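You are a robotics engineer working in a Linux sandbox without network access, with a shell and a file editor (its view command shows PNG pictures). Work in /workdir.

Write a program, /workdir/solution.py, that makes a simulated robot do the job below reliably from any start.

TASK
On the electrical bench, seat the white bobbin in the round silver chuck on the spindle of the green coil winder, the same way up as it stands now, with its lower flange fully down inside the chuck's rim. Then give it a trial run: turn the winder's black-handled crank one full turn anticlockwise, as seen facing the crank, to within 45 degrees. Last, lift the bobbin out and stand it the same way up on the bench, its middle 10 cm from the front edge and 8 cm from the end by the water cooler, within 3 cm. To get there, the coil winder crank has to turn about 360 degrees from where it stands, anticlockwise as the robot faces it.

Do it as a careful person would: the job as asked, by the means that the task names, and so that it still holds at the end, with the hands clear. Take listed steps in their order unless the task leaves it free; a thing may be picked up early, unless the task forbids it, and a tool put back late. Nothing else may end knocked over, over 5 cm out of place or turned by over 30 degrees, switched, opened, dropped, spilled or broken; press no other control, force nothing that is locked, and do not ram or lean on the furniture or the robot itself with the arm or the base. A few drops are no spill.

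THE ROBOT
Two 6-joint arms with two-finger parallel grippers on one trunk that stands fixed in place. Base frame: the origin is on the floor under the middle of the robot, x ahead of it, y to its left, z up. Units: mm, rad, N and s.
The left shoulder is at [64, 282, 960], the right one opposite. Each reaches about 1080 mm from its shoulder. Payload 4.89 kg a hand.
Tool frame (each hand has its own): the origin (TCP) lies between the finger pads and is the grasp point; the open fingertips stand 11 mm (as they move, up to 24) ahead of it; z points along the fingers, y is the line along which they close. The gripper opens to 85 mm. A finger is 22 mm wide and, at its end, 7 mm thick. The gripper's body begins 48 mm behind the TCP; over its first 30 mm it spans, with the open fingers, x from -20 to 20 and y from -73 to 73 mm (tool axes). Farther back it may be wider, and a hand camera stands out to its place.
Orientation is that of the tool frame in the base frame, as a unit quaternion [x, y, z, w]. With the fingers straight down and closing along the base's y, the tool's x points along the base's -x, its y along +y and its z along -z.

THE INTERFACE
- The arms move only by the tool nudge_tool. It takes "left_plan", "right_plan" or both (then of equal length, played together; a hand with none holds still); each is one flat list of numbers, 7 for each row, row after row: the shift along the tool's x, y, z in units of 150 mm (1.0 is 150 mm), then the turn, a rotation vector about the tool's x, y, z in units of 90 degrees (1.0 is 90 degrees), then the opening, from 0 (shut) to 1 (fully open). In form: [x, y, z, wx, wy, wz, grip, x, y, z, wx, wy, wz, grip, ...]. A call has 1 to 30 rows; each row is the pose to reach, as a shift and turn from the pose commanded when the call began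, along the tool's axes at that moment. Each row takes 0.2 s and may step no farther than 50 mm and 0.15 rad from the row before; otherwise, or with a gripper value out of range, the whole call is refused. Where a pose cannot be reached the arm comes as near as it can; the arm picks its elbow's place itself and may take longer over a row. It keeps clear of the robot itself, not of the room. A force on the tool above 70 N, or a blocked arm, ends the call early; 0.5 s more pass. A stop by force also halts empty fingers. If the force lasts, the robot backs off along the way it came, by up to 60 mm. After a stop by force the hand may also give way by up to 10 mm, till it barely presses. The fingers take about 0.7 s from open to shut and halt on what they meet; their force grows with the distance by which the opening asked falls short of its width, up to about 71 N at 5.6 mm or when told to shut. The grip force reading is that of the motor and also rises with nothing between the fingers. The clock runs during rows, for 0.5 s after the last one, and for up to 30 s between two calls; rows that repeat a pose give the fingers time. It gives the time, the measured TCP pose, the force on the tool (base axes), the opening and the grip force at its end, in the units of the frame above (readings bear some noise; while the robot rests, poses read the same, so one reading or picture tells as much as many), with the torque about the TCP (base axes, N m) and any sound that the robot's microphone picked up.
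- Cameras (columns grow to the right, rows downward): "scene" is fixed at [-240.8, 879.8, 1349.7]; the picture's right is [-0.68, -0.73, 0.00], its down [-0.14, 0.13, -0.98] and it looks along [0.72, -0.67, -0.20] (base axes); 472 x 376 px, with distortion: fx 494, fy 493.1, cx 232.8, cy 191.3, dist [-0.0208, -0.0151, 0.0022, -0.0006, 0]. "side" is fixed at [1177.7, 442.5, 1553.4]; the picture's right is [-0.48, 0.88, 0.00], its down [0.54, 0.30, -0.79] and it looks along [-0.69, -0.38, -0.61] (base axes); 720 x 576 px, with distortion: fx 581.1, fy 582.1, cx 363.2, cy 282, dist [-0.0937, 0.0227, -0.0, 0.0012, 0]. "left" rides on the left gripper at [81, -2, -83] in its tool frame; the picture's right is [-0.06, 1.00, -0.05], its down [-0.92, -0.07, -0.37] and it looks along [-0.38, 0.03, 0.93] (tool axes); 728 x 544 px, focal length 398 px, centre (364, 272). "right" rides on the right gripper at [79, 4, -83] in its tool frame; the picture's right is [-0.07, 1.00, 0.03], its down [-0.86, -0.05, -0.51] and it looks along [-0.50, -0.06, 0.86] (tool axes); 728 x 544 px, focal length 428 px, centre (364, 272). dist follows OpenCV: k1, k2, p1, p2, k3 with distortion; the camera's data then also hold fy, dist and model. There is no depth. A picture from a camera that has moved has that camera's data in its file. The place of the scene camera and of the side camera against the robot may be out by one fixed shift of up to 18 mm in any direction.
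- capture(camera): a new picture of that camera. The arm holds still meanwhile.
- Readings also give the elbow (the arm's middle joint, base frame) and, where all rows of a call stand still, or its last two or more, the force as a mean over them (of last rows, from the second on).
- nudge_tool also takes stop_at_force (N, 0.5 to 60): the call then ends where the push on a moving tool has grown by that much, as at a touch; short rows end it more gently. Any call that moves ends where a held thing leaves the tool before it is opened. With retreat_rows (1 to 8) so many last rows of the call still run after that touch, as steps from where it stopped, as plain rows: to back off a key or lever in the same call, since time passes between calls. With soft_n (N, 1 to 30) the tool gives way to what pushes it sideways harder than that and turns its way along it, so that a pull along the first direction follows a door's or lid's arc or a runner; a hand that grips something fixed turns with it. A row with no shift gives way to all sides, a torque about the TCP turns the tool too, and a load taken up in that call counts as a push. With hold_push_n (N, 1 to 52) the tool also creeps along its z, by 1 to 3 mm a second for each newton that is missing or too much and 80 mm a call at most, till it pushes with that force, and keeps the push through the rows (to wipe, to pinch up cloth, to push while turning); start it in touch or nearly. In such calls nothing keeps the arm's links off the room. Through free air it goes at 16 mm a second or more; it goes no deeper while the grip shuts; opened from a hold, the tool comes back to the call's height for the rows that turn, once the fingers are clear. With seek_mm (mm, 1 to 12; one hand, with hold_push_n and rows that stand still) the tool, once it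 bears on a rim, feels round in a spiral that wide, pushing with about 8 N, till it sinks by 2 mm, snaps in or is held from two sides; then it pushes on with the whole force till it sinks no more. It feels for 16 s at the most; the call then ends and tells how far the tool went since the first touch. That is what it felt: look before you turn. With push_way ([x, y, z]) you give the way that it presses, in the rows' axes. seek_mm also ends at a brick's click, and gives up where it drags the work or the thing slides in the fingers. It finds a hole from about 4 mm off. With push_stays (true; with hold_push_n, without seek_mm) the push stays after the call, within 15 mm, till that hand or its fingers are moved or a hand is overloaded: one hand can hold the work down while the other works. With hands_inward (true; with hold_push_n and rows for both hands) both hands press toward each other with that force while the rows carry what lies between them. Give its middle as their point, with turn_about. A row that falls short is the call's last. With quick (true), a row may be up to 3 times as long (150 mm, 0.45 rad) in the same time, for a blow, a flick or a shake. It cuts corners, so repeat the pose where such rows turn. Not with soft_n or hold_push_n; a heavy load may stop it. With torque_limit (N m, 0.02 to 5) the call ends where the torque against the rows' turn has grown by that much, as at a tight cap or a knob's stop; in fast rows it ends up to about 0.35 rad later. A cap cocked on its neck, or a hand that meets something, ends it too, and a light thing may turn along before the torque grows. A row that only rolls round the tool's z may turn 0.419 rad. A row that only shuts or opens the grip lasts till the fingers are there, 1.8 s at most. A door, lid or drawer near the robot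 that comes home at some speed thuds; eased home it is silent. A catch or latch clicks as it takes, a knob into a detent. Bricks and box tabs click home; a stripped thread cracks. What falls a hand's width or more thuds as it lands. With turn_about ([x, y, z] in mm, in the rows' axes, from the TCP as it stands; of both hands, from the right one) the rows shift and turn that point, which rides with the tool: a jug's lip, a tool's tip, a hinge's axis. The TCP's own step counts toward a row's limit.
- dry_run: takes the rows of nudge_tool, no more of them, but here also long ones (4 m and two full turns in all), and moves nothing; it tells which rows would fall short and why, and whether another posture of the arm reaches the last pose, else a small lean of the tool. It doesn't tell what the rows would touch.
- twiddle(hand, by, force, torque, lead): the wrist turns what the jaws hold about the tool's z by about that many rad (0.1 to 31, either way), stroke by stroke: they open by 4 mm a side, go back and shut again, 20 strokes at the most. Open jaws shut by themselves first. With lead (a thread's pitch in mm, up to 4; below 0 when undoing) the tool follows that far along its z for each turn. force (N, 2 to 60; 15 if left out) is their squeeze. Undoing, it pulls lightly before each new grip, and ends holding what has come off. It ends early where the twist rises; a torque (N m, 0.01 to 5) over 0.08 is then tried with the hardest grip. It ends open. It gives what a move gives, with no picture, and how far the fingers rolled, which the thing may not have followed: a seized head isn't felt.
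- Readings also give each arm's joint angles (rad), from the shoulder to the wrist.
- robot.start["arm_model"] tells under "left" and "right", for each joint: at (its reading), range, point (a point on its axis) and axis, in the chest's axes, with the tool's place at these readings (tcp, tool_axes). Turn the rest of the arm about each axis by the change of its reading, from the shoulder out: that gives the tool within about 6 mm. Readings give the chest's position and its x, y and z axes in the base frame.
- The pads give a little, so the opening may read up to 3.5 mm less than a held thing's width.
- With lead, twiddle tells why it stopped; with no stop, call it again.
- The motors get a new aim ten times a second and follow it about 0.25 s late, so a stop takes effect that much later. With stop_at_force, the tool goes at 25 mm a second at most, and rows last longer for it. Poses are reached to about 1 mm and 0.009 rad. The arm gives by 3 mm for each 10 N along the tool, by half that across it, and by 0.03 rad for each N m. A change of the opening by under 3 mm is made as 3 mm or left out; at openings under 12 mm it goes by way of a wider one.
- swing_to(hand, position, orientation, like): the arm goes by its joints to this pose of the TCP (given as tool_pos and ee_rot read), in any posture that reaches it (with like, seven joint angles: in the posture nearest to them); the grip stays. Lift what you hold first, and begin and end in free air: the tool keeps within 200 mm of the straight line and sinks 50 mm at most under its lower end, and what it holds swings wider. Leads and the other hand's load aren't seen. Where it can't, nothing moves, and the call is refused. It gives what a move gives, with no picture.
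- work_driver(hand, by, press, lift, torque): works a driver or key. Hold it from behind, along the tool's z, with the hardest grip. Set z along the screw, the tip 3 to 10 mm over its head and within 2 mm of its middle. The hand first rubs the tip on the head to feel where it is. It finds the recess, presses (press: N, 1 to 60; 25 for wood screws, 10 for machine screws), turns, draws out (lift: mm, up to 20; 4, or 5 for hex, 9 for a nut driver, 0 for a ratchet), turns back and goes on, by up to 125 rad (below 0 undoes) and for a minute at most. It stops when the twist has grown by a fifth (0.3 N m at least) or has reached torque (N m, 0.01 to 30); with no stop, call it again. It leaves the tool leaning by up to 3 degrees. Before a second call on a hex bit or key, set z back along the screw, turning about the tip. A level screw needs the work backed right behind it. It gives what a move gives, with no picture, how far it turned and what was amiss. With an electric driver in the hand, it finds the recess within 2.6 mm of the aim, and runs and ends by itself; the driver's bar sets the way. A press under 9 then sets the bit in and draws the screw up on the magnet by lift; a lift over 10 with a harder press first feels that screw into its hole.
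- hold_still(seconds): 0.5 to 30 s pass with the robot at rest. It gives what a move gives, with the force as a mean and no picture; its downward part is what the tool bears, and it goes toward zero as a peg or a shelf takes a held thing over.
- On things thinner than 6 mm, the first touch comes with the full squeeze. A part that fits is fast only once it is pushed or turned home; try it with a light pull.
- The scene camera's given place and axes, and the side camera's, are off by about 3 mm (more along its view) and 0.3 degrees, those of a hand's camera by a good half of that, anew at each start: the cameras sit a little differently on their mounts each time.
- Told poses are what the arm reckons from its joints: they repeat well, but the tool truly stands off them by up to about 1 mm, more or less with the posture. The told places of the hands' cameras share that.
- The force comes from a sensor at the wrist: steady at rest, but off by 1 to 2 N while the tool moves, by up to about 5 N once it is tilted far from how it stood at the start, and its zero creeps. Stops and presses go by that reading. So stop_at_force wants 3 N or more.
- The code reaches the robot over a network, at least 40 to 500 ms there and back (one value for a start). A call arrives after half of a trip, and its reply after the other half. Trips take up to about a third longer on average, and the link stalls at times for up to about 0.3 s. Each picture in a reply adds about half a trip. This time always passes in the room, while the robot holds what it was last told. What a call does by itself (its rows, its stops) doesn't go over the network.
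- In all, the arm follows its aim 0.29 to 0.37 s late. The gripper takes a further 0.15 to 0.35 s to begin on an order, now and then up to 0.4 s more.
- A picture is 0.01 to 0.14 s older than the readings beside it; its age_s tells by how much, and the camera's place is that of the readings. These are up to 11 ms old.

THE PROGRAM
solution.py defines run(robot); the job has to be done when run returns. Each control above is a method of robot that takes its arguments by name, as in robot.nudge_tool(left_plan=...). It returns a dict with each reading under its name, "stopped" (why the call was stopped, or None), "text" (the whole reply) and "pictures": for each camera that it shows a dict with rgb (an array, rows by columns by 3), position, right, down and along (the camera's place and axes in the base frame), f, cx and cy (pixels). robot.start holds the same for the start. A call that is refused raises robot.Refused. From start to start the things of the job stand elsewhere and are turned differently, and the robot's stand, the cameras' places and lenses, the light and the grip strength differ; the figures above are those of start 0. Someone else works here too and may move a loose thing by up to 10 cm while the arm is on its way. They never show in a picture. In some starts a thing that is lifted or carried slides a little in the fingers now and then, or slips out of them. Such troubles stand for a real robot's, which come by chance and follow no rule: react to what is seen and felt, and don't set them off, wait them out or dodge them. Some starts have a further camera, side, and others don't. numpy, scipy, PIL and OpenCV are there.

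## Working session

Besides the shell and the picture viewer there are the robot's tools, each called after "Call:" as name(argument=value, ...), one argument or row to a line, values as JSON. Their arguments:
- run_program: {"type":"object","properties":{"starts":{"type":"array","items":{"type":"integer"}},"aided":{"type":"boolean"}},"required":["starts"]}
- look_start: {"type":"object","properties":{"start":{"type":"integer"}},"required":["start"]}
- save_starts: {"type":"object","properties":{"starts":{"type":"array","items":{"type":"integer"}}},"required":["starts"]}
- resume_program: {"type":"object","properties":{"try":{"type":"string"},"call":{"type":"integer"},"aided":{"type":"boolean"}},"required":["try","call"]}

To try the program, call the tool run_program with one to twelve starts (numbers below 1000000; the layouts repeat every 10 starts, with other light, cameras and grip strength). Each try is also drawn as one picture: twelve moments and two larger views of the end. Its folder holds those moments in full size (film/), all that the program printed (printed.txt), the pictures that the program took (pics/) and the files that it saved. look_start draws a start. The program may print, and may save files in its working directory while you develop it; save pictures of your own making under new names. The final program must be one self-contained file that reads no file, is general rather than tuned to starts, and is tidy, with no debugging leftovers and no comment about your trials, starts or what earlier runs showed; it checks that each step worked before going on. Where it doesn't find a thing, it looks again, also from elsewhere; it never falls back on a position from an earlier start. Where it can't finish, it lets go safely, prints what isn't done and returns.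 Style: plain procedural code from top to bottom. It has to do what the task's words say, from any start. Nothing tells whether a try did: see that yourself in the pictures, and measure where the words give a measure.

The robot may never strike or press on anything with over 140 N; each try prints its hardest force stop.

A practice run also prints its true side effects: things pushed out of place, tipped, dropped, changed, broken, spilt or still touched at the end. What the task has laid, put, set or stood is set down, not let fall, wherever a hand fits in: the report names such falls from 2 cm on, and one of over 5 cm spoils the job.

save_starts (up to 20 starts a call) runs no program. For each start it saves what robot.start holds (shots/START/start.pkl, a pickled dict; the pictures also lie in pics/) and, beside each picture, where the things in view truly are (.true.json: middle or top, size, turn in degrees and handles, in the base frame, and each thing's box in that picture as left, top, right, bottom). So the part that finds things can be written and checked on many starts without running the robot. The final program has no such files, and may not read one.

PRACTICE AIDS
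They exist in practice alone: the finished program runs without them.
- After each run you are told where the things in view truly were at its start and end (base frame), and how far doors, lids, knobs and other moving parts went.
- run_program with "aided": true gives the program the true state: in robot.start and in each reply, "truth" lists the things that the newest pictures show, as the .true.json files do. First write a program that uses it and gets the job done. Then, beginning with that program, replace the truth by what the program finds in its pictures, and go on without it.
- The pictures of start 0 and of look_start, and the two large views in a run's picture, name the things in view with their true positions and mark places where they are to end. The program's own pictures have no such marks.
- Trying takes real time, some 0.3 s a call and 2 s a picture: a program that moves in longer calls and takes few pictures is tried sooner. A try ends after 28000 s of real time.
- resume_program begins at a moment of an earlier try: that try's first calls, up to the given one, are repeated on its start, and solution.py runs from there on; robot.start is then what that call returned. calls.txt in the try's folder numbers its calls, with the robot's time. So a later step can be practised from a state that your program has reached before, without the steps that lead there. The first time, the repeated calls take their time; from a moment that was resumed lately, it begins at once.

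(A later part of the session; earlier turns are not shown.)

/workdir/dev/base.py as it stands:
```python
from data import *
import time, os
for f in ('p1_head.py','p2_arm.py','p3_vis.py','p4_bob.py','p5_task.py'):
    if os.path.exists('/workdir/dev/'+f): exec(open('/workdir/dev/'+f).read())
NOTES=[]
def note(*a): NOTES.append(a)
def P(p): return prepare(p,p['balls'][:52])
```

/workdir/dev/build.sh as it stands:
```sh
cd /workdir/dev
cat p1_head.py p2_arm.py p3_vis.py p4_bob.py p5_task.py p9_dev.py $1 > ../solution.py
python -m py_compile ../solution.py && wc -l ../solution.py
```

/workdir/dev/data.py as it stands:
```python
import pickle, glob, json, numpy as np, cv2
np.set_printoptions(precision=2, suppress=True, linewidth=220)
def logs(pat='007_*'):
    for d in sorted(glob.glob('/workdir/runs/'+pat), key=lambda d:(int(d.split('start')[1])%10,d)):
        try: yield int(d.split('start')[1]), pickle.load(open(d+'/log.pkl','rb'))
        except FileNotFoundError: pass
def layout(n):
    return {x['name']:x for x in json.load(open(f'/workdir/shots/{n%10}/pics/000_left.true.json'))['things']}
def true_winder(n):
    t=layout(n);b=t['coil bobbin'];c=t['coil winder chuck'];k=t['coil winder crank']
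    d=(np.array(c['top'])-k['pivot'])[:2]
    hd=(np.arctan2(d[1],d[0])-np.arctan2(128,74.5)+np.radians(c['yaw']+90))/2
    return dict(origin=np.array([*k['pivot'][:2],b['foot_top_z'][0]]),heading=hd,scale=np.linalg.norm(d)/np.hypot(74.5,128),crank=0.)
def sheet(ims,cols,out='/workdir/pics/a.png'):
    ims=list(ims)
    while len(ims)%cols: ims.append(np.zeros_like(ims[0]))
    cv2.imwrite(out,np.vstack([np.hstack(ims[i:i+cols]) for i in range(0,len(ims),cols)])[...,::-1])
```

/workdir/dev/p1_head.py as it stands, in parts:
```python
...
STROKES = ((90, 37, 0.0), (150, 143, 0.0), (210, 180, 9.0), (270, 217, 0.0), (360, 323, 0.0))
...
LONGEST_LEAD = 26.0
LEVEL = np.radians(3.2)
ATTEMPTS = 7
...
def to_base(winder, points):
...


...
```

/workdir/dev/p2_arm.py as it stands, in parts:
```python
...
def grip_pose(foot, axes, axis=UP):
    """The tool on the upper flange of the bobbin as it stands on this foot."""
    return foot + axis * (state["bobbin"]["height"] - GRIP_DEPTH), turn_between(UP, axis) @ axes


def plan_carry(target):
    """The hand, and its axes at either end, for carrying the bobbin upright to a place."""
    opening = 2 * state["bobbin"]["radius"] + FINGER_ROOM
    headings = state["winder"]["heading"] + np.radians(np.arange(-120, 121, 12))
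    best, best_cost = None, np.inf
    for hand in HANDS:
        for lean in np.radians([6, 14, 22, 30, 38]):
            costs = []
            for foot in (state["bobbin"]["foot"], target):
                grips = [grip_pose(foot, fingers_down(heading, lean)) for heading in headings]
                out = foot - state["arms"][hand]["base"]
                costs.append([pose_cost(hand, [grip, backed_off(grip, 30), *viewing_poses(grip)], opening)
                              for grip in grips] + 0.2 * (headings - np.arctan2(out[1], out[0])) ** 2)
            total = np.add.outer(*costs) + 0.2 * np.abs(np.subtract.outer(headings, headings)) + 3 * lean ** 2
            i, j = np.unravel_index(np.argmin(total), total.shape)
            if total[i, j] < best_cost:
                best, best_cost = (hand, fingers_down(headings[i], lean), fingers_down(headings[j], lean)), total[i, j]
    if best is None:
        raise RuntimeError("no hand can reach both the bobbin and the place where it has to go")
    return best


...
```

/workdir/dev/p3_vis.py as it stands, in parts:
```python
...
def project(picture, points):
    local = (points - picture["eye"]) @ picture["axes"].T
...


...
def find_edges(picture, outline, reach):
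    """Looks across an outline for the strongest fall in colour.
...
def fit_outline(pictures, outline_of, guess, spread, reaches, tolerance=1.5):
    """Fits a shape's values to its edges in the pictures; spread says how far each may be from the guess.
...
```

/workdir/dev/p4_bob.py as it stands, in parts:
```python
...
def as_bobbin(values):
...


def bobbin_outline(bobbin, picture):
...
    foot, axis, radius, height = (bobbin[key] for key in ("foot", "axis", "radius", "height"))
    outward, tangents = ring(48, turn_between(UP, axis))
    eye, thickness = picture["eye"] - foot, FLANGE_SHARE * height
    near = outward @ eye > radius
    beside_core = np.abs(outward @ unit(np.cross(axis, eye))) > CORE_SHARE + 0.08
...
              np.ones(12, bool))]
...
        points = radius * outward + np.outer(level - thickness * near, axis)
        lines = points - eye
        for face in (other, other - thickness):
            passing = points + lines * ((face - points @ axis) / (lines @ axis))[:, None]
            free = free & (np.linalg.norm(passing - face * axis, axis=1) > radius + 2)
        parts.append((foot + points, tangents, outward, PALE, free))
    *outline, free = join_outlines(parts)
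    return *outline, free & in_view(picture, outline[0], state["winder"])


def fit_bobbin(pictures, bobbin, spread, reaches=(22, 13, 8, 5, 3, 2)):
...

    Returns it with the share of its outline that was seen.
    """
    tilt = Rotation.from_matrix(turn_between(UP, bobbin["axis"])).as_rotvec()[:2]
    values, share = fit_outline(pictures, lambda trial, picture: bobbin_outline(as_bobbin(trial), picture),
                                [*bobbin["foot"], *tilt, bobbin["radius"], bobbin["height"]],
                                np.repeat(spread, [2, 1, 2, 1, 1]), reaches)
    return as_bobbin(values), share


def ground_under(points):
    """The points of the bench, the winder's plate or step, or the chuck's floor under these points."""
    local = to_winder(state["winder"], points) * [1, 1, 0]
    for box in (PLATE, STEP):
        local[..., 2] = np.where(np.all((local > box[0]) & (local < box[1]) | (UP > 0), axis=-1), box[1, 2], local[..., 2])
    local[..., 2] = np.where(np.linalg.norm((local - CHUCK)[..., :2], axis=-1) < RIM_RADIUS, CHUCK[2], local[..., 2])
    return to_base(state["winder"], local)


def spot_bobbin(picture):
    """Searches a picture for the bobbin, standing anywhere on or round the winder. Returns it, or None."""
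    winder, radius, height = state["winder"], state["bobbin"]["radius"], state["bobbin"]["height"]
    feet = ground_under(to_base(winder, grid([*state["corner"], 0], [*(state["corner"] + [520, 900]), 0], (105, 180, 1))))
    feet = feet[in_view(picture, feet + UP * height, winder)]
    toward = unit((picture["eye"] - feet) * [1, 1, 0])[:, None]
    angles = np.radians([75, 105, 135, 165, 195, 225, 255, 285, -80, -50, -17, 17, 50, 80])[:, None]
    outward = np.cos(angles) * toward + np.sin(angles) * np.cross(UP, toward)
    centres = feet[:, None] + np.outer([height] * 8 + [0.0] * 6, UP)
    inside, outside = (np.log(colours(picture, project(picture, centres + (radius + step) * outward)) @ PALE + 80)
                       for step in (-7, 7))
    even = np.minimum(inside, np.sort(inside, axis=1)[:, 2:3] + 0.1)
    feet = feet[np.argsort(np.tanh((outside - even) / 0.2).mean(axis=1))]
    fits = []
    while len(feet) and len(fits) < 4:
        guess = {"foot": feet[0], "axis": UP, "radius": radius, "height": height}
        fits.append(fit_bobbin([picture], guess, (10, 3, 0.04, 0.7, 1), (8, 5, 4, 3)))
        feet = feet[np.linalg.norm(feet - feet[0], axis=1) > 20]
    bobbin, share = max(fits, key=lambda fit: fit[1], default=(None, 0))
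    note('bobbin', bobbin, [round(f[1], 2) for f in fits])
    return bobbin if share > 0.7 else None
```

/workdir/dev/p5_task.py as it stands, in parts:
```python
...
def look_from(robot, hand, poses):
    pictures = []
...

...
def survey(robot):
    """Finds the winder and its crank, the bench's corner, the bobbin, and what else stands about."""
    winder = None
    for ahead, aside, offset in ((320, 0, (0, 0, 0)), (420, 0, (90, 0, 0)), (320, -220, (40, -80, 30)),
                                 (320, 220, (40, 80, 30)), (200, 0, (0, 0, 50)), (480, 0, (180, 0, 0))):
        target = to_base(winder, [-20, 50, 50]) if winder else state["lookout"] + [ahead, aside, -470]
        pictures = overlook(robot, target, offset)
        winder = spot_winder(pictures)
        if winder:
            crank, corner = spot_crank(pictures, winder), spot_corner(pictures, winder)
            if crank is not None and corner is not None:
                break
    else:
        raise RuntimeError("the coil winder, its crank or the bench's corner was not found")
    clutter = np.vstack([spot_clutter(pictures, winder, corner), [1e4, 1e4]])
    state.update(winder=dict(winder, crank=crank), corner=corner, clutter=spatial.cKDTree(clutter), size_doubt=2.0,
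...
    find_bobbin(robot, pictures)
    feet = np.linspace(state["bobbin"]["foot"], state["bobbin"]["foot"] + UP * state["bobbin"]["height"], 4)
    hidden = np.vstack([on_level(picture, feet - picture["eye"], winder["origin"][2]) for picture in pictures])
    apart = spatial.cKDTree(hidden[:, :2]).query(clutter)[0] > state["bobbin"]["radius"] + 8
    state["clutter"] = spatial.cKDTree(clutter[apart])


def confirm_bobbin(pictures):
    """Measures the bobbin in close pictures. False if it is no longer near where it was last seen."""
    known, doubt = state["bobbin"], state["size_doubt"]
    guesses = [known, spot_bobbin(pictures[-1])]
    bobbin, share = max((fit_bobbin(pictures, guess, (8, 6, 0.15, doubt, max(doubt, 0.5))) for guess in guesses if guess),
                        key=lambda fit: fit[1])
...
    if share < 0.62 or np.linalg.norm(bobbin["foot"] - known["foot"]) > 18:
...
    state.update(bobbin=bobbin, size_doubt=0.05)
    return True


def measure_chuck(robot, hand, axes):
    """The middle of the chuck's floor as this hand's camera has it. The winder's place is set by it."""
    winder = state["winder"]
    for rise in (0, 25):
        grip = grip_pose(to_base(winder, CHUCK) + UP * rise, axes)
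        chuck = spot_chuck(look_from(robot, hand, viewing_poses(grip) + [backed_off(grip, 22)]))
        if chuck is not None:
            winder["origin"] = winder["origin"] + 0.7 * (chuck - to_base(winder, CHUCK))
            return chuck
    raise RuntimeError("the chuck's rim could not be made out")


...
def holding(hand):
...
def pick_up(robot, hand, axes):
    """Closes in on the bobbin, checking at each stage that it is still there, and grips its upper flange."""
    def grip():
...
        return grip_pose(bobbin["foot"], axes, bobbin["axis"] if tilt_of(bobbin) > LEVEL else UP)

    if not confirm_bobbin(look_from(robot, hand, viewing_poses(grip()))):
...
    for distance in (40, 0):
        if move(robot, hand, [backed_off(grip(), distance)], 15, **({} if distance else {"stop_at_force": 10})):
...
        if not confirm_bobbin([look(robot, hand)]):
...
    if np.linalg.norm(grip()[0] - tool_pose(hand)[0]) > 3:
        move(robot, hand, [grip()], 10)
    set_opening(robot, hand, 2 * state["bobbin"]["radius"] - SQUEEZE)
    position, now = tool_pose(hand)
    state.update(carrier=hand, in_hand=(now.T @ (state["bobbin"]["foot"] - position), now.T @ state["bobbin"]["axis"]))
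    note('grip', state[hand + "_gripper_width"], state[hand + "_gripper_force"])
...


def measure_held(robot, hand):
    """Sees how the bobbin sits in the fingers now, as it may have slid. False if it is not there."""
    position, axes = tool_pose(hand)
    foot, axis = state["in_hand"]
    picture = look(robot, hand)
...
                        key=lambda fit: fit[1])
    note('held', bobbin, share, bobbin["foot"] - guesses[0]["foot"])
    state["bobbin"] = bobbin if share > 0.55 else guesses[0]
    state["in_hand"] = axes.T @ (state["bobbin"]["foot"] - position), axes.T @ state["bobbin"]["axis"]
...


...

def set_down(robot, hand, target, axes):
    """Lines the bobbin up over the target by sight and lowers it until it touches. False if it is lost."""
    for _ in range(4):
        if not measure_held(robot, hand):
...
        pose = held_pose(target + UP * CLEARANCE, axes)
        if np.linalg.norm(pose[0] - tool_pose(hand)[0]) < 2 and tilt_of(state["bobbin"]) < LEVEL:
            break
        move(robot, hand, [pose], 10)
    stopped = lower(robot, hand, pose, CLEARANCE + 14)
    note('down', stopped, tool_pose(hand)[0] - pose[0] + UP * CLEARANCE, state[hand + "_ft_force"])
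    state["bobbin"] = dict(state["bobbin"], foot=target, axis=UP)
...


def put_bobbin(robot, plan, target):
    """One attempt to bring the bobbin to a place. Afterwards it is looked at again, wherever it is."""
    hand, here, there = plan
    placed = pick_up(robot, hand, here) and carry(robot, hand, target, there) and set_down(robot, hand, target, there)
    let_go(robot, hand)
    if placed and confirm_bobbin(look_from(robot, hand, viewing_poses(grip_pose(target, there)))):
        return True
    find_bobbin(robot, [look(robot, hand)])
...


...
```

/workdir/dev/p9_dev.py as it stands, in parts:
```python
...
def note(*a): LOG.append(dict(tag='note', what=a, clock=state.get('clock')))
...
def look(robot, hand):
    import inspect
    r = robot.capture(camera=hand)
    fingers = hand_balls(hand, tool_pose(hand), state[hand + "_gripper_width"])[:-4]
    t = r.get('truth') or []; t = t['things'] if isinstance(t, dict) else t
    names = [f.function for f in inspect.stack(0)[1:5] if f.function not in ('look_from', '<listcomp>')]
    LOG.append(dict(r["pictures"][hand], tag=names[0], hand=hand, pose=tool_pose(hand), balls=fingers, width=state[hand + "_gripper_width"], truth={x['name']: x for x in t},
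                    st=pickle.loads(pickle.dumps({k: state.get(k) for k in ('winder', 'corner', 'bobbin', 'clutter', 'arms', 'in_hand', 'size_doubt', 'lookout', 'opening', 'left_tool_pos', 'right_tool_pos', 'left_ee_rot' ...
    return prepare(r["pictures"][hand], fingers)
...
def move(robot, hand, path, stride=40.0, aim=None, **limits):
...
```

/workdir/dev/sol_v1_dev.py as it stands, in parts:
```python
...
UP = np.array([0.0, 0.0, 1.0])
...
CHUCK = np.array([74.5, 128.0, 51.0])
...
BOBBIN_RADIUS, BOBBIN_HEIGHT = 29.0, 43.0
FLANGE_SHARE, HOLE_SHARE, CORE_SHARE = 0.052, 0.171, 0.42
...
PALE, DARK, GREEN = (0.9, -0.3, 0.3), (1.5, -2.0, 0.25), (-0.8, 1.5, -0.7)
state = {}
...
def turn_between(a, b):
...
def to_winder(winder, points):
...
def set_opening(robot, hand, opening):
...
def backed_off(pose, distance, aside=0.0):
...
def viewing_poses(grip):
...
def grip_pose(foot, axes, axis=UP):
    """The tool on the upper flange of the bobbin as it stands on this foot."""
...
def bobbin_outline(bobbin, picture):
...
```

```bash
cd /workdir/dev && cp ../solution.py /workdir/dev/sol_v1_dev.py; python show.py '012_start2[59]' confirm,grip,carry,held,down,seated,stood,crank,chuck | cut -c1-150; python show.py '012_*' seated,stood | tr '\n' ' '
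```

```text
== 25
5 5 crank 3.00 [1.] 0.99
15 19 chuck [818.2 -48.7 951.   37.8] [-1.6  1.1  7.8  0.1] 0.83
21 24 confirm foot [662.  111.  897.9] tilt [-0.2  0.2] D 58.1 H 41.0 0.96 [-6.9 -0.8 11.6]
25 27 confirm foot [662.6 111.2 897.8] tilt [-0.9  0.2] D 58.1 H 40.9 0.92 [ 0.68  0.14 -0.05]
29 30 confirm foot [662.2 111.2 896.6] tilt [-0.7  0.1] D 58.1 H 42.3 0.92 [-0.4  0.  -1.2]
30 33 grip 57.30 93.50
32 36 carry stopped in row 9 (left hand): the held thing left the tool; the comman
48 59 chuck [818.  -48.7 951.5  37.7] [-0.7  0.4  2.8  0. ] 0.79
54 64 confirm foot [696.5  72.4 902.8] tilt [-10.5   2.5] D 57.4 H 42.1 0.91 [-5.1  0.9 12.1]
58 67 confirm foot [695.2  72.7 903. ] tilt [-11.    2.6] D 57.4 H 41.9 0.99 [-1.3  0.2  0.2]
62 70 confirm foot [695.1  72.9 903.1] tilt [-11.    2.5] D 57.4 H 41.8 0.91 [-0.08  0.2   0.06]
63 73 grip 56.80 91.30
65 78 carry None
67 78 held foot [817.9 -47.4 964.9] tilt [1.1 2.7] D 57.4 H 41.7 0.97 [-0.19  0.81  0.1 ]
70 80 held foot [818. -49. 959.] tilt [-0.1 -0. ] D 57.4 H 41.7 0.97 [ 0.26 -0.12 -0.02]
72 83 down stopped in row 10 (left hand): the force on the tool changed by as muc [ 0.3 -0.5  3.8] [-0.5  1.5  1. ]
79 92 confirm foot [819.2 -50.  948.4] tilt [-0.5  1.1] D 57.4 H 41.5 0.96 [ 1.2 -1.3  3.4]
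80 92 seated [ 1.2 -1.3  3.4] 1.19
83 95 crank 6.00 [3.] 1.00
122 193 crank 6.00 [4.] 1.00
128 198 confirm foot [818.8 -49.7 948.1] tilt [-0.3  1.1] D 57.4 H 41.3 0.94 [-0.44  0.29 -0.27]
132 201 confirm foot [819.1 -49.5 948.2] tilt [-0.8  0.9] D 57.4 H 41.1 0.88 [0.36 0.22 0.13]
136 204 confirm foot [819.7 -50.  948.2] tilt [-1.4  1. ] D 57.4 H 40.9 0.73 [ 0.61 -0.45 -0.04]
137 207 grip 56.80 93.40
139 217 carry None
141 217 held foot [ 635.1 -271.1  906.8] tilt [ 1.1 -0. ] D 57.4 H 41.4 0.92 [-2.8  1.1  0.7]
144 219 held foot [ 638.5 -273.5  906. ] tilt [-0.   0.4] D 57.4 H 41.6 0.90 [-0.14  0.66 -0.85]
146 222 down stopped in row 10 (left hand): the force on the tool changed by as muc [ 0.  -0.1  4.6] [-1.1  3.1  1.6]
153 231 confirm foot [ 639.5 -274.2  897.9] tilt [-0.8  0.5] D 57.4 H 41.5 0.94 [ 1.6 -0.9  4.6]
154 231 stood [ 1.6 -0.9  4.6] 0.91
== 29
5 5 crank 0.00 [-0.69] 1.00
15 18 chuck [840.2 -69.9 938.3  37. ] [-3.6  1.8  3.2  0.3] 0.90
21 23 confirm foot [ 605.9 -104.2  883.9] tilt [-0.2  0.3] D 56.0 H 41.7 0.94 [-3.1  2.5  4.6]
25 26 confirm foot [ 605.9 -104.1  883.8] tilt [-0.3  0.4] D 56.0 H 41.8 0.98 [-0.02  0.02 -0.04]
29 28 confirm foot [ 606.1 -103.9  883.9] tilt [-0.4  0.5] D 56.0 H 42.1 0.90 [0.18 0.19 0.09]
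30 31 grip 54.50 42.40
32 36 carry None
34 36 held foot [839.9 -70.9 951.9] tilt [-0.2  0.1] D 56.0 H 42.2 0.89 [-0.64 -0.7  -0.03]
37 38 held foot [839.9 -69.9 945.7] tilt [0.3 0. ] D 56.0 H 42.2 0.90 [-0.12  0.07 -0.21]
39 41 down stopped in row 11 (left hand): the force on the tool changed by as muc [-0.3 -0.1  1.4] [ 0.8 -0.4 -1. ]
46 49 confirm foot [840.4 -71.2 933.7] tilt [-0.5  1.3] D 56.0 H 41.4 0.83 [ 0.2 -1.4  1.8]
47 49 seated [ 0.2 -1.4  1.8] 1.36
51 57 crank 3.00 [-1.6] 0.85
90 148 crank 3.00 [-1.3] 0.90
97 158 confirm foot [840.6 -71.4 934.2] tilt [-0.4  0.9] D 56.5 H 40.6 0.83 [ 0.25 -0.18  0.49]
101 160 confirm foot [844.9 -74.7 932. ] tilt [-1.4  1.5] D 57.4 H 40.4 0.79 [ 4.3 -3.3 -2.2]
105 163 confirm foot [843.8 -73.7 934.7] tilt [-1.7  1.2] D 57.4 H 40.1 0.62 [-1.1  1.1  2.7]
120 182 confirm foot [840.4 -71.1 935.1] tilt [-0.2  0.5] D 56.4 H 39.7 0.85 [-7.   1.4  4.6]
124 185 confirm foot [841.  -71.1 935.4] tilt [-0.6  0.6] D 56.4 H 39.8 0.83 [ 0.59 -0.02  0.23]
128 188 confirm foot [843.4 -73.  935.3] tilt [-1.7  1.2] D 56.4 H 39.7 0.63 [ 2.4 -2.  -0.1]
129 190 grip 54.50 37.80
131 199 carry None
133 199 held foot [ 646.4 -280.4  887.2] tilt [ 0.2 -0.2] D 56.4 H 39.8 0.55 [-10.4   1.2 -14.1]
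136 200 held foot [ 646.1 -281.8  887.2] tilt [ 0.1 -0.2] D 56.4 H 39.8 0.55 [-10.6   1.1 -13.9]
139 202 held foot [ 655.8 -283.5  887.4] tilt [ 0.1 -0.3] D 56.4 H 39.9 0.58 [-0.22 -0.05 -0.08]
142 204 held foot [ 658.4 -282.9  890.8] tilt [0.1 0.2] D 56.4 H 40.0 0.59 [ 0.26 -0.27 -0.17]
145 208 down stopped in row 9 (left hand): the force on the tool changed by as much [-0.3 -0.3  5.6] [ 0.3 -0.5 -0.4]
152 215 confirm foot [ 658.8 -282.8  884.2] tilt [-0.4  0.1] D 55.9 H 41.8 0.98 [ 1.6 -0.1  2.7]
153 215 stood [ 1.6 -0.1  2.7] 0.40
== 20 47 53 seated [ 1.2 -0.4  1.7] 1.68 121 192 stood [ 0.66 -0.64  0.45] 0.61 == 21 47 46 seated [-0.1 -1.6  1.1] 1.52 122 176 stood [ 0.71  0.77 -0.76] 0.21 == 22 47 47 seated [ 0.4 -1.   2.3] 0.93 121 169 stood [1.7 0.1 3. ] 0.16 == 23 47 48 seated [ 0.9 -1.3  1.9] 1.40 121 172 stood [1.2 0.5 2.6] 0.64 == 24 47 60 seated [ 1.8 -1.2  1.6] 1.19 121 209 stood [ 1.  -0.2  1.2] 0.57 == 25 80 92 seated [ 1.2 -1.3  3.4] 1.19 154 231 stood [ 1.6 -0.9  4.6] 0.91 == 26 47 60 seated [ 0.6 -1.   1.6] 1.66 121 209 stood [0.9 0.8 4. ] 0.76 == 27 47 51 seated [ 0.9 -1.4  1.9] 1.44 121 185 stood [1.  0.6 1.7] 0.53 == 28 47 46 seated [ 1.7 -1.8  1.4] 1.39 121 169 stood [ 0.87 -0.67  0.09] 0.79 == 29 47 49 seated [ 0.2 -1.4  1.8] 1.36 153 215 stood [ 1.6 -0.1  2.7] 0.40 
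```

```bash
cd /workdir/dev && cat > vb.py <<'E'
from base import *
import sys
ims=[]
for spec in sys.argv[1:]:
  run,idx=spec.split(':')
  for n,L in logs(run):
    for i in map(int,idx.split(',')):
        while 'rgb' not in L[i]: i-=1
        p=L[i];q=P(p);state.update(p['st'])
        b=next((x['what'][1] for x in L[i:] if x['tag']=='note' and x['what'][0] in('confirm','held')),state['bobbin'])
        X=b['foot']+20*b['axis'];c=project(q,X);k=340/(105*q['f']/np.linalg.norm(X-q['eye']))
        M=np.array([[-k,0,170+k*c[0]],[0,-k,170+k*c[1]]])
        im=cv2.warpAffine(np.ascontiguousarray(p['rgb']),M,(340,340),flags=cv2.INTER_CUBIC)
        o=bobbin_outline(b,q)
        tried,px,nr,ok=find_edges(q,o,2)
        for x,y,g in zip(project(q,o[0][tried]),px,ok): cv2.circle(im,tuple(np.round(M@[*x,1]).astype(int)),1,(0,0,255) if g and np.linalg.norm(x-y)<1.5 else (255,0,0),-1)
        ims.append(im)
sheet(ims,min(4,len(ims)))
E
python vb.py 012_start29:97,101,105,133 012_start25:136,141,54,62
```

```text
(no output)
```

View /workdir/pics/a.png

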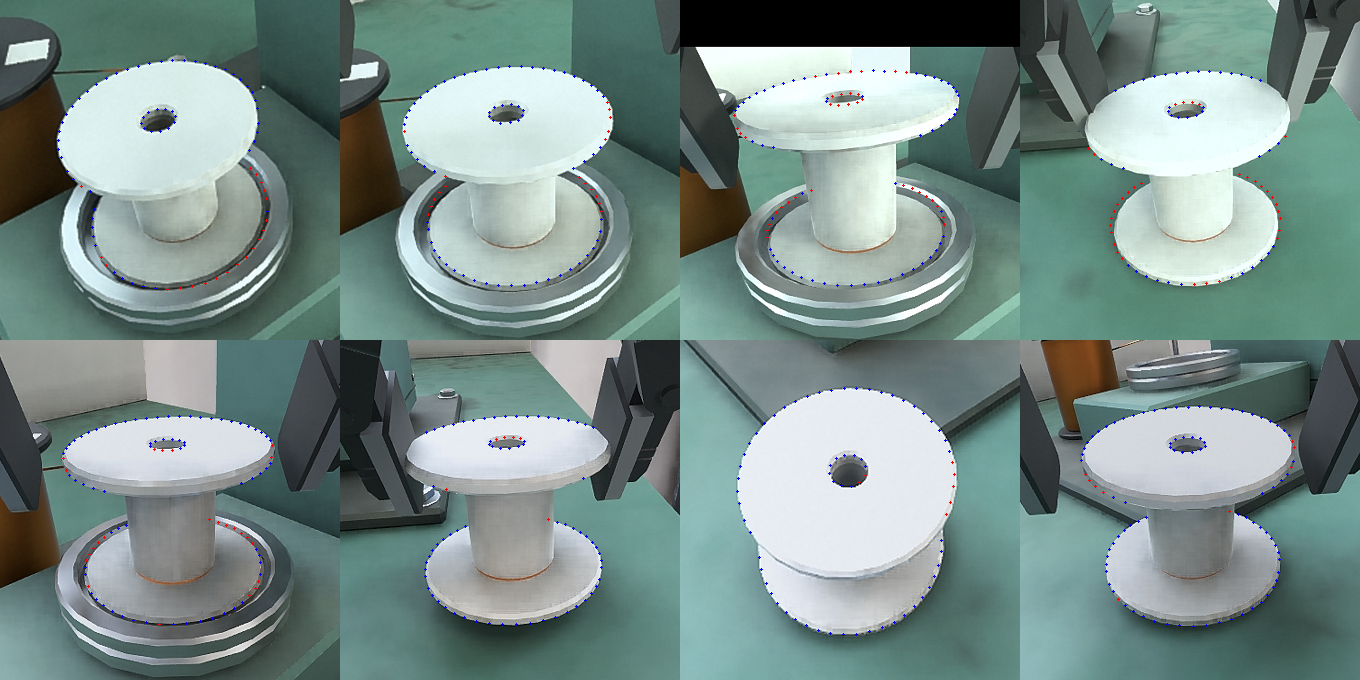

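```bash
cd /workdir/dev && python - <<'E'
s=open('p4_bob.py').read()
s=s.replace('''def bobbin_outline(bobbin, picture):
    """The hole in the bobbin's top, and its flanges' edges where they are not in line with its other parts."""
''','''def bobbin_outline(bobbin, picture, in_chuck):
    """The hole in the bobbin's top, and its flanges' edges where they stand out against their ground."""
''')
s=s.replace('''    parts = [(foot + height * axis + HOLE_SHARE * radius * outward[::4], tangents[::4], -outward[::4], PALE,
              np.ones(12, bool))]
    for level, other, free in ((height, thickness, beside_core | ~near), (thickness, height, beside_core | near)):
''','''    hole = foot + (height - thickness / 4) * axis + HOLE_SHARE * radius * outward[::4]
    parts = [(hole, tangents[::4], -outward[::4], PALE, np.ones(len(hole), bool))]
    for level, other, free in ((height, thickness, beside_core | ~near),
                               (thickness, height, np.where(near, not in_chuck, beside_core))):
''')
a=s.index("def fit_bobbin");b=s.index("def ground_under")
s=s[:a]+'''def fit_bobbin(pictures, guess, spread, reaches=(22, 13, 8, 5, 3, 2.5)):
    """Measures the bobbin near a guess; spread is for its place, level, tilt, radius and height.

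    Returns it with the share of its outline that was seen.
    """
    tilt = Rotation.from_matrix(turn_between(UP, guess["axis"])).as_rotvec()[:2]
    in_chuck = np.all(np.abs(to_winder(state["winder"], guess["foot"]) - CHUCK) < [16, 16, 9])
    values, share = fit_outline(pictures, lambda trial, picture: bobbin_outline(as_bobbin(trial), picture, in_chuck),
                                [*guess["foot"], *tilt, state["radius"], state["height"]],
                                np.repeat(spread, [2, 1, 2, 1, 1]), reaches, tolerance=1.8)
    return as_bobbin(values), share


'''+s[b:]
s=s.replace('guess = {"foot": feet[0], "axis": UP, "radius": radius, "height": height}\n        fits.append(fit_bobbin([picture], guess, (10, 3, 0.04, 0.7, 1), (8, 5, 4, 3)))','fits.append(fit_bobbin([picture], {"foot": feet[0], "axis": UP}, (10, 3, 0.08, 0.7, 1), (10, 7, 5, 4, 3)))')
open('p4_bob.py','w').write(s)
for f in ('p2_arm.py','p4_bob.py','p5_task.py'):
    s=open(f).read()
    s=s.replace('state["bobbin"]["radius"]','state["radius"]').replace('state["bobbin"]["height"]','state["height"]')
    open(f,'w').write(s)
E
cat > t5.py <<'E'
from base import *
import sys
def tl(b): return np.degrees(b['axis'][:2]).round(1)
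for n,L in logs(sys.argv[1]):
    pics=[p for p in L if 'rgb' in p];out=[];first=True
    i=0
    while i<len(pics):
        p=pics[i]
        if p['tag'] not in('pick_up','put_bobbin') or i+1>=len(pics) or pics[i+1]['tag']!=p['tag']: i+=1;continue
        state.update(p['st']);k=state['bobbin']
        if first: state.update(radius=BOBBIN_RADIUS*state['winder']['scale'],height=BOBBIN_HEIGHT*state['winder']['scale'])
        b,s=fit_bobbin([P(p),P(pics[i+1])],k,(8,6,.15,2,2) if first else (8,6,.15,.05,.3))
        if first: state.update(radius=b['radius'],height=b['height'])
        first=False
        t=pics[i+1]['truth']['coil bobbin'];top=np.array([*t['centre'][:2],t['foot_top_z'][1]])
        sp=spot_bobbin(P(pics[i+1]))
        out+=['\n  ',p['tag'][:4],(b['foot']+b['axis']*b['height']-top).round(1),tl(b),'%.2f spot %.2f'%(s,max(NOTES[-1][2]))]
        i+=2
        while i<len(pics) and pics[i]['tag']==p['tag']:
            c,s=fit_bobbin([P(pics[i])],b,(3,2,.02,.05,1),(8,5,3));out+=[(c['foot']-b['foot']).round(1),'%.2f'%s];i+=1
    print(n,*out)
E
python t5.py '012_start2[01359]'; python show.py 012_start29 push
```

```text
20 
   pick [-0.7 -2.9  0.4] [-0.1 -0.1] 1.00 spot 1.00 [ 0.2 -0.2 -0.2] 1.00 [ 0.1 -0.4 -0.1] 0.86 
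   put_ [-0.4 -3.5  1. ] [-0.  -0.7] 0.97 spot 0.98 
   pick [-0.2 -3.6  0.7] [-0.2 -0.3] 0.98 spot 1.00 [ 0.2 -0.2  0.2] 1.00 [-0.6 -0.4  0.1] 0.78 
   put_ [-1.1 -3.4  0.5] [-0.  -0.1] 1.00 spot 1.00
21 
   pick [-0.9 -0.3  0.7] [ 0.2 -0.1] 0.98 spot 0.96 [ 0.1 -0.3  0. ] 0.97 [ 0.1 -0.1 -1.3] 0.86 
   put_ [-1.4 -0.1 -0.2] [-0.1 -0.3] 0.98 spot 0.27 
   pick [ 0.9 -0.1 -4.1] [0.1 0.8] 0.92 spot 0.91 [-0.1  0.5 -0.4] 0.92 [ 0.3  1.4 -0.5] 0.79 
   put_ [ 0.6 -1.  -3.2] [0. 0.] 1.00 spot 1.00
23 
   pick [-0.9  0.1 -0.6] [ 0.2 -0. ] 0.99 spot 1.00 [ 0.2 -0.2  0.1] 0.99 [-0.3  0.5 -1. ] 0.87 
   put_ [-0.8 -0.3 -1.2] [0.1 0.3] 0.95 spot 0.96 
   pick [-1.5 -0.1 -0.7] [0.4 0.4] 0.90 spot 0.34 [-0.1  0.1 -1.3] 1.00 [ 0.3  0.4 -1.4] 0.79 
   put_ [-1.1 -0.7 -0.7] [-0.1  0.1] 0.94 spot 0.99
25 
   pick [-1.1  1.1  3. ] [0.  0.1] 1.00 spot 0.99 [0.5 0.1 0.1] 0.96 [-0.2  0.2 -0.7] 0.90 
   pick [-2.8  2.5 -3.5] [-10.4   1.7] 1.00 spot 1.00 [-0.7 -0.5  0.3] 0.99 [ 0.2 -0.9 -0.5] 0.85 
   put_ [0.1 2.3 3.6] [ 0.3 -0.1] 0.98 spot 1.00 
   pick [-0.1  2.6  3. ] [0.2 0.1] 0.97 spot 1.00 [-0.1  0.4 -0.4] 1.00 [-0.   0.1 -0.6] 0.89 
   put_ [-1.3  1.9  2.9] [-0.1  0.2] 0.96 spot 0.97
29 
   pick [ 0.9 -0.  -2.3] [0.1 0. ] 0.96 spot 0.97 [-0.  0. -0.] 0.96 [ 0.2  0.1 -0.1] 0.89 
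   put_ [ 0.8  0.9 -1.2] [ 0.3 -0.3] 0.95 spot 0.95 
   pick [ 0.8  0.7 -1.2] [ 0.  -0.1] 0.95 spot 0.95 [ 0.3 -0.3 -0.6] 0.94 [ 0.4 -0.4 -0.6] 0.81 
   pick [ 1.1  0.5 -1.7] [-0.   0.3] 0.95 spot 0.97 [ 0.2  0.3 -0.1] 0.96 [0.2 0.2 0.2] 0.81 
   put_ [ 1.6  0.3 -1.9] [0.  0.1] 0.99 spot 1.00
== 29
55 68 push [29.4 15.4] 0.00 [ -9.9 -31.5   9.5] 22.10 None
57 71 push [60.4 53.9] 11.11 [ -9.4 -25.   33. ] 22.10 None
59 73 push [90.  86.5] 16.26 [-3.3 -3.2 44.3] 22.10 None
63 87 push [117.5 122.5] 19.04 [ 5.8 22.2 28.4] 22.10 None
65 89 push [148.5 153. ] 15.07 [ 7.8 29.4 14.4] 22.10 None
69 103 push [184.  184.5] 11.50 [ 6.8 36.7  0.4] 22.30 None
71 105 push [210. 211.] 11.11 [ 8.  33.  -8.7] 22.30 None
75 119 push [242.  240.5] 10.31 [  6.2  26.9 -21.5] 22.10 None
77 121 push [270.  267.5] 11.50 [  4.2  13.1 -29.7] 22.10 None
81 135 push [298.5 293.5] 13.49 [ -8.5 -25.  -24.9] 22.30 None
83 137 push [329.5 327. ] 17.45 [-14.9 -42.8  -4.6] 22.30 None
85 140 push [358.4 359.9] 19.44 [-17.1 -37.8  18.5] 22.10 None
```

```bash
cd /workdir/dev && python - <<'E'
s=open('p4_bob.py').read()
a=s.index("    fits = []\n");b=s.index("    note('bobbin'")
s=s[:a]+'''    guesses = [to_base(winder, CHUCK)]
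    while len(feet) and len(guesses) < 5:
        guesses.append(feet[0])
        feet = feet[np.linalg.norm(feet - feet[0], axis=1) > 20]
    fits = [fit_bobbin([picture], {"foot": foot, "axis": UP}, (10, 3, 0.08, 0.7, 1), (12, 8, 5, 4, 3)) for foot in guesses]
    bobbin, share = max(fits, key=lambda fit: fit[1])
'''+s[b:]
open('p4_bob.py','w').write(s)

s=open('p5_task.py').read()
s=s.replace('''clutter=spatial.cKDTree(clutter), size_doubt=2.0,
                 bobbin={"radius": BOBBIN_RADIUS * winder["scale"], "height": BOBBIN_HEIGHT * winder["scale"]})''','''clutter=spatial.cKDTree(clutter), sized=False,
                 radius=BOBBIN_RADIUS * winder["scale"], height=BOBBIN_HEIGHT * winder["scale"])''')
a=s.index("def confirm_bobbin");b=s.index("def measure_chuck")
s=s[:a]+'''def measure_bobbin(robot, hand, axes):
    """Measures the bobbin from two close views. False if it is no longer near where it was last seen."""
    known = state["bobbin"]
    pictures = look_from(robot, hand, viewing_poses(grip_pose(known["foot"], axes)))
    spread = (8, 6, 0.15, 0.05, 0.3) if state["sized"] else (8, 6, 0.15, 2, 2)
    bobbin, share = max((fit_bobbin(pictures, guess, spread) for guess in (known, spot_bobbin(pictures[-1])) if guess),
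                        key=lambda fit: fit[1])
    note('confirm', bobbin, share, bobbin["foot"] - known["foot"])
    if share < 0.7:
        return False
    state.update(bobbin=bobbin)
    if not state["sized"]:
        state.update(radius=bobbin["radius"], height=bobbin["height"], sized=True)
    return np.linalg.norm((bobbin["foot"] - known["foot"])[:2]) < 14


def still_there(picture):
    bobbin, share = fit_bobbin([picture], state["bobbin"], (3, 2, 0.02, 0.05, 1), (8, 5, 3))
    note('still', bobbin, share, bobbin["foot"] - state["bobbin"]["foot"])
    return share > 0.55 and np.linalg.norm(bobbin["foot"] - state["bobbin"]["foot"]) < 4


'''+s[b:]
a=s.index("    def grip():");b=s.index("    set_opening(robot, hand, 2 * state[\"radius\"] - SQUEEZE)")
s=s[:a]+'''    if not measure_bobbin(robot, hand, axes):
        return False
    bobbin = state["bobbin"]
    grip = grip_pose(bobbin["foot"], axes, bobbin["axis"])
    if not still_there(*look_from(robot, hand, [backed_off(grip, 35)])):
        return False
    if move(robot, hand, [grip], 10, stop_at_force=10) or not still_there(look(robot, hand)):
        return False
'''+s[b:]
s=s.replace('''(now.T @ (state["bobbin"]["foot"] - position), now.T @ state["bobbin"]["axis"]))
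    note('grip\'''','''(now.T @ (bobbin["foot"] - position), now.T @ bobbin["axis"]))
    note('grip\'''')
s=s.replace('''    guesses = [dict(state["bobbin"], foot=position + axes @ foot - UP * sag, axis=axes @ axis) for sag in (0, 7, 14)]
    bobbin, share = max((fit_bobbin([picture], guess, (6, 6, 0.15, 0.05, 0.5)) for guess in guesses),
''','''    guesses = [{"foot": position + axes @ (foot + [across, 0, along]), "axis": axes @ axis}
               for along in (0, 12) for across in (0, 12, -12)]
    bobbin, share = max((fit_bobbin([picture], guess, (6, 6, 0.15, 0.05, 1)) for guess in guesses),
''')
s=s.replace('''confirm_bobbin(look_from(robot, hand, viewing_poses(grip_pose(target, there))))''','measure_bobbin(robot, hand, there)')
a=s.index("def set_down");b=s.index("def put_bobbin")
s=s[:a]+s[a:b].replace("CLEARANCE + 14","HOVER + 22").replace("CLEARANCE","HOVER").replace('''dict(state["bobbin"], foot=target, axis=UP)
    return holding(hand)''','''{"foot": target, "axis": UP}
    if holding(hand) and not stopped:
        raise RuntimeError("the bobbin did not touch down where it should")
    return holding(hand)''')+s[b:]
open('p5_task.py','w').write(s)
s=open('p1_head.py').read()
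s=s.replace("GRIP_DEPTH, FINGER_ROOM, SQUEEZE, CLEARANCE = 4.0, 18.0, 10.0, 14.0","GRIP_DEPTH, FINGER_ROOM, SQUEEZE = 4.0, 18.0, 10.0\nCLEARANCE, HOVER = 22.0, 14.0").replace("radians(3.2)","radians(2.5)")
open('p1_head.py','w').write(s)
s=open('p9_dev.py').read()
s=s.replace("'size_doubt'","'radius', 'height', 'sized'")
open('p9_dev.py','w').write(s)
E
sh build.sh
```

```text
1115 ../solution.py
```

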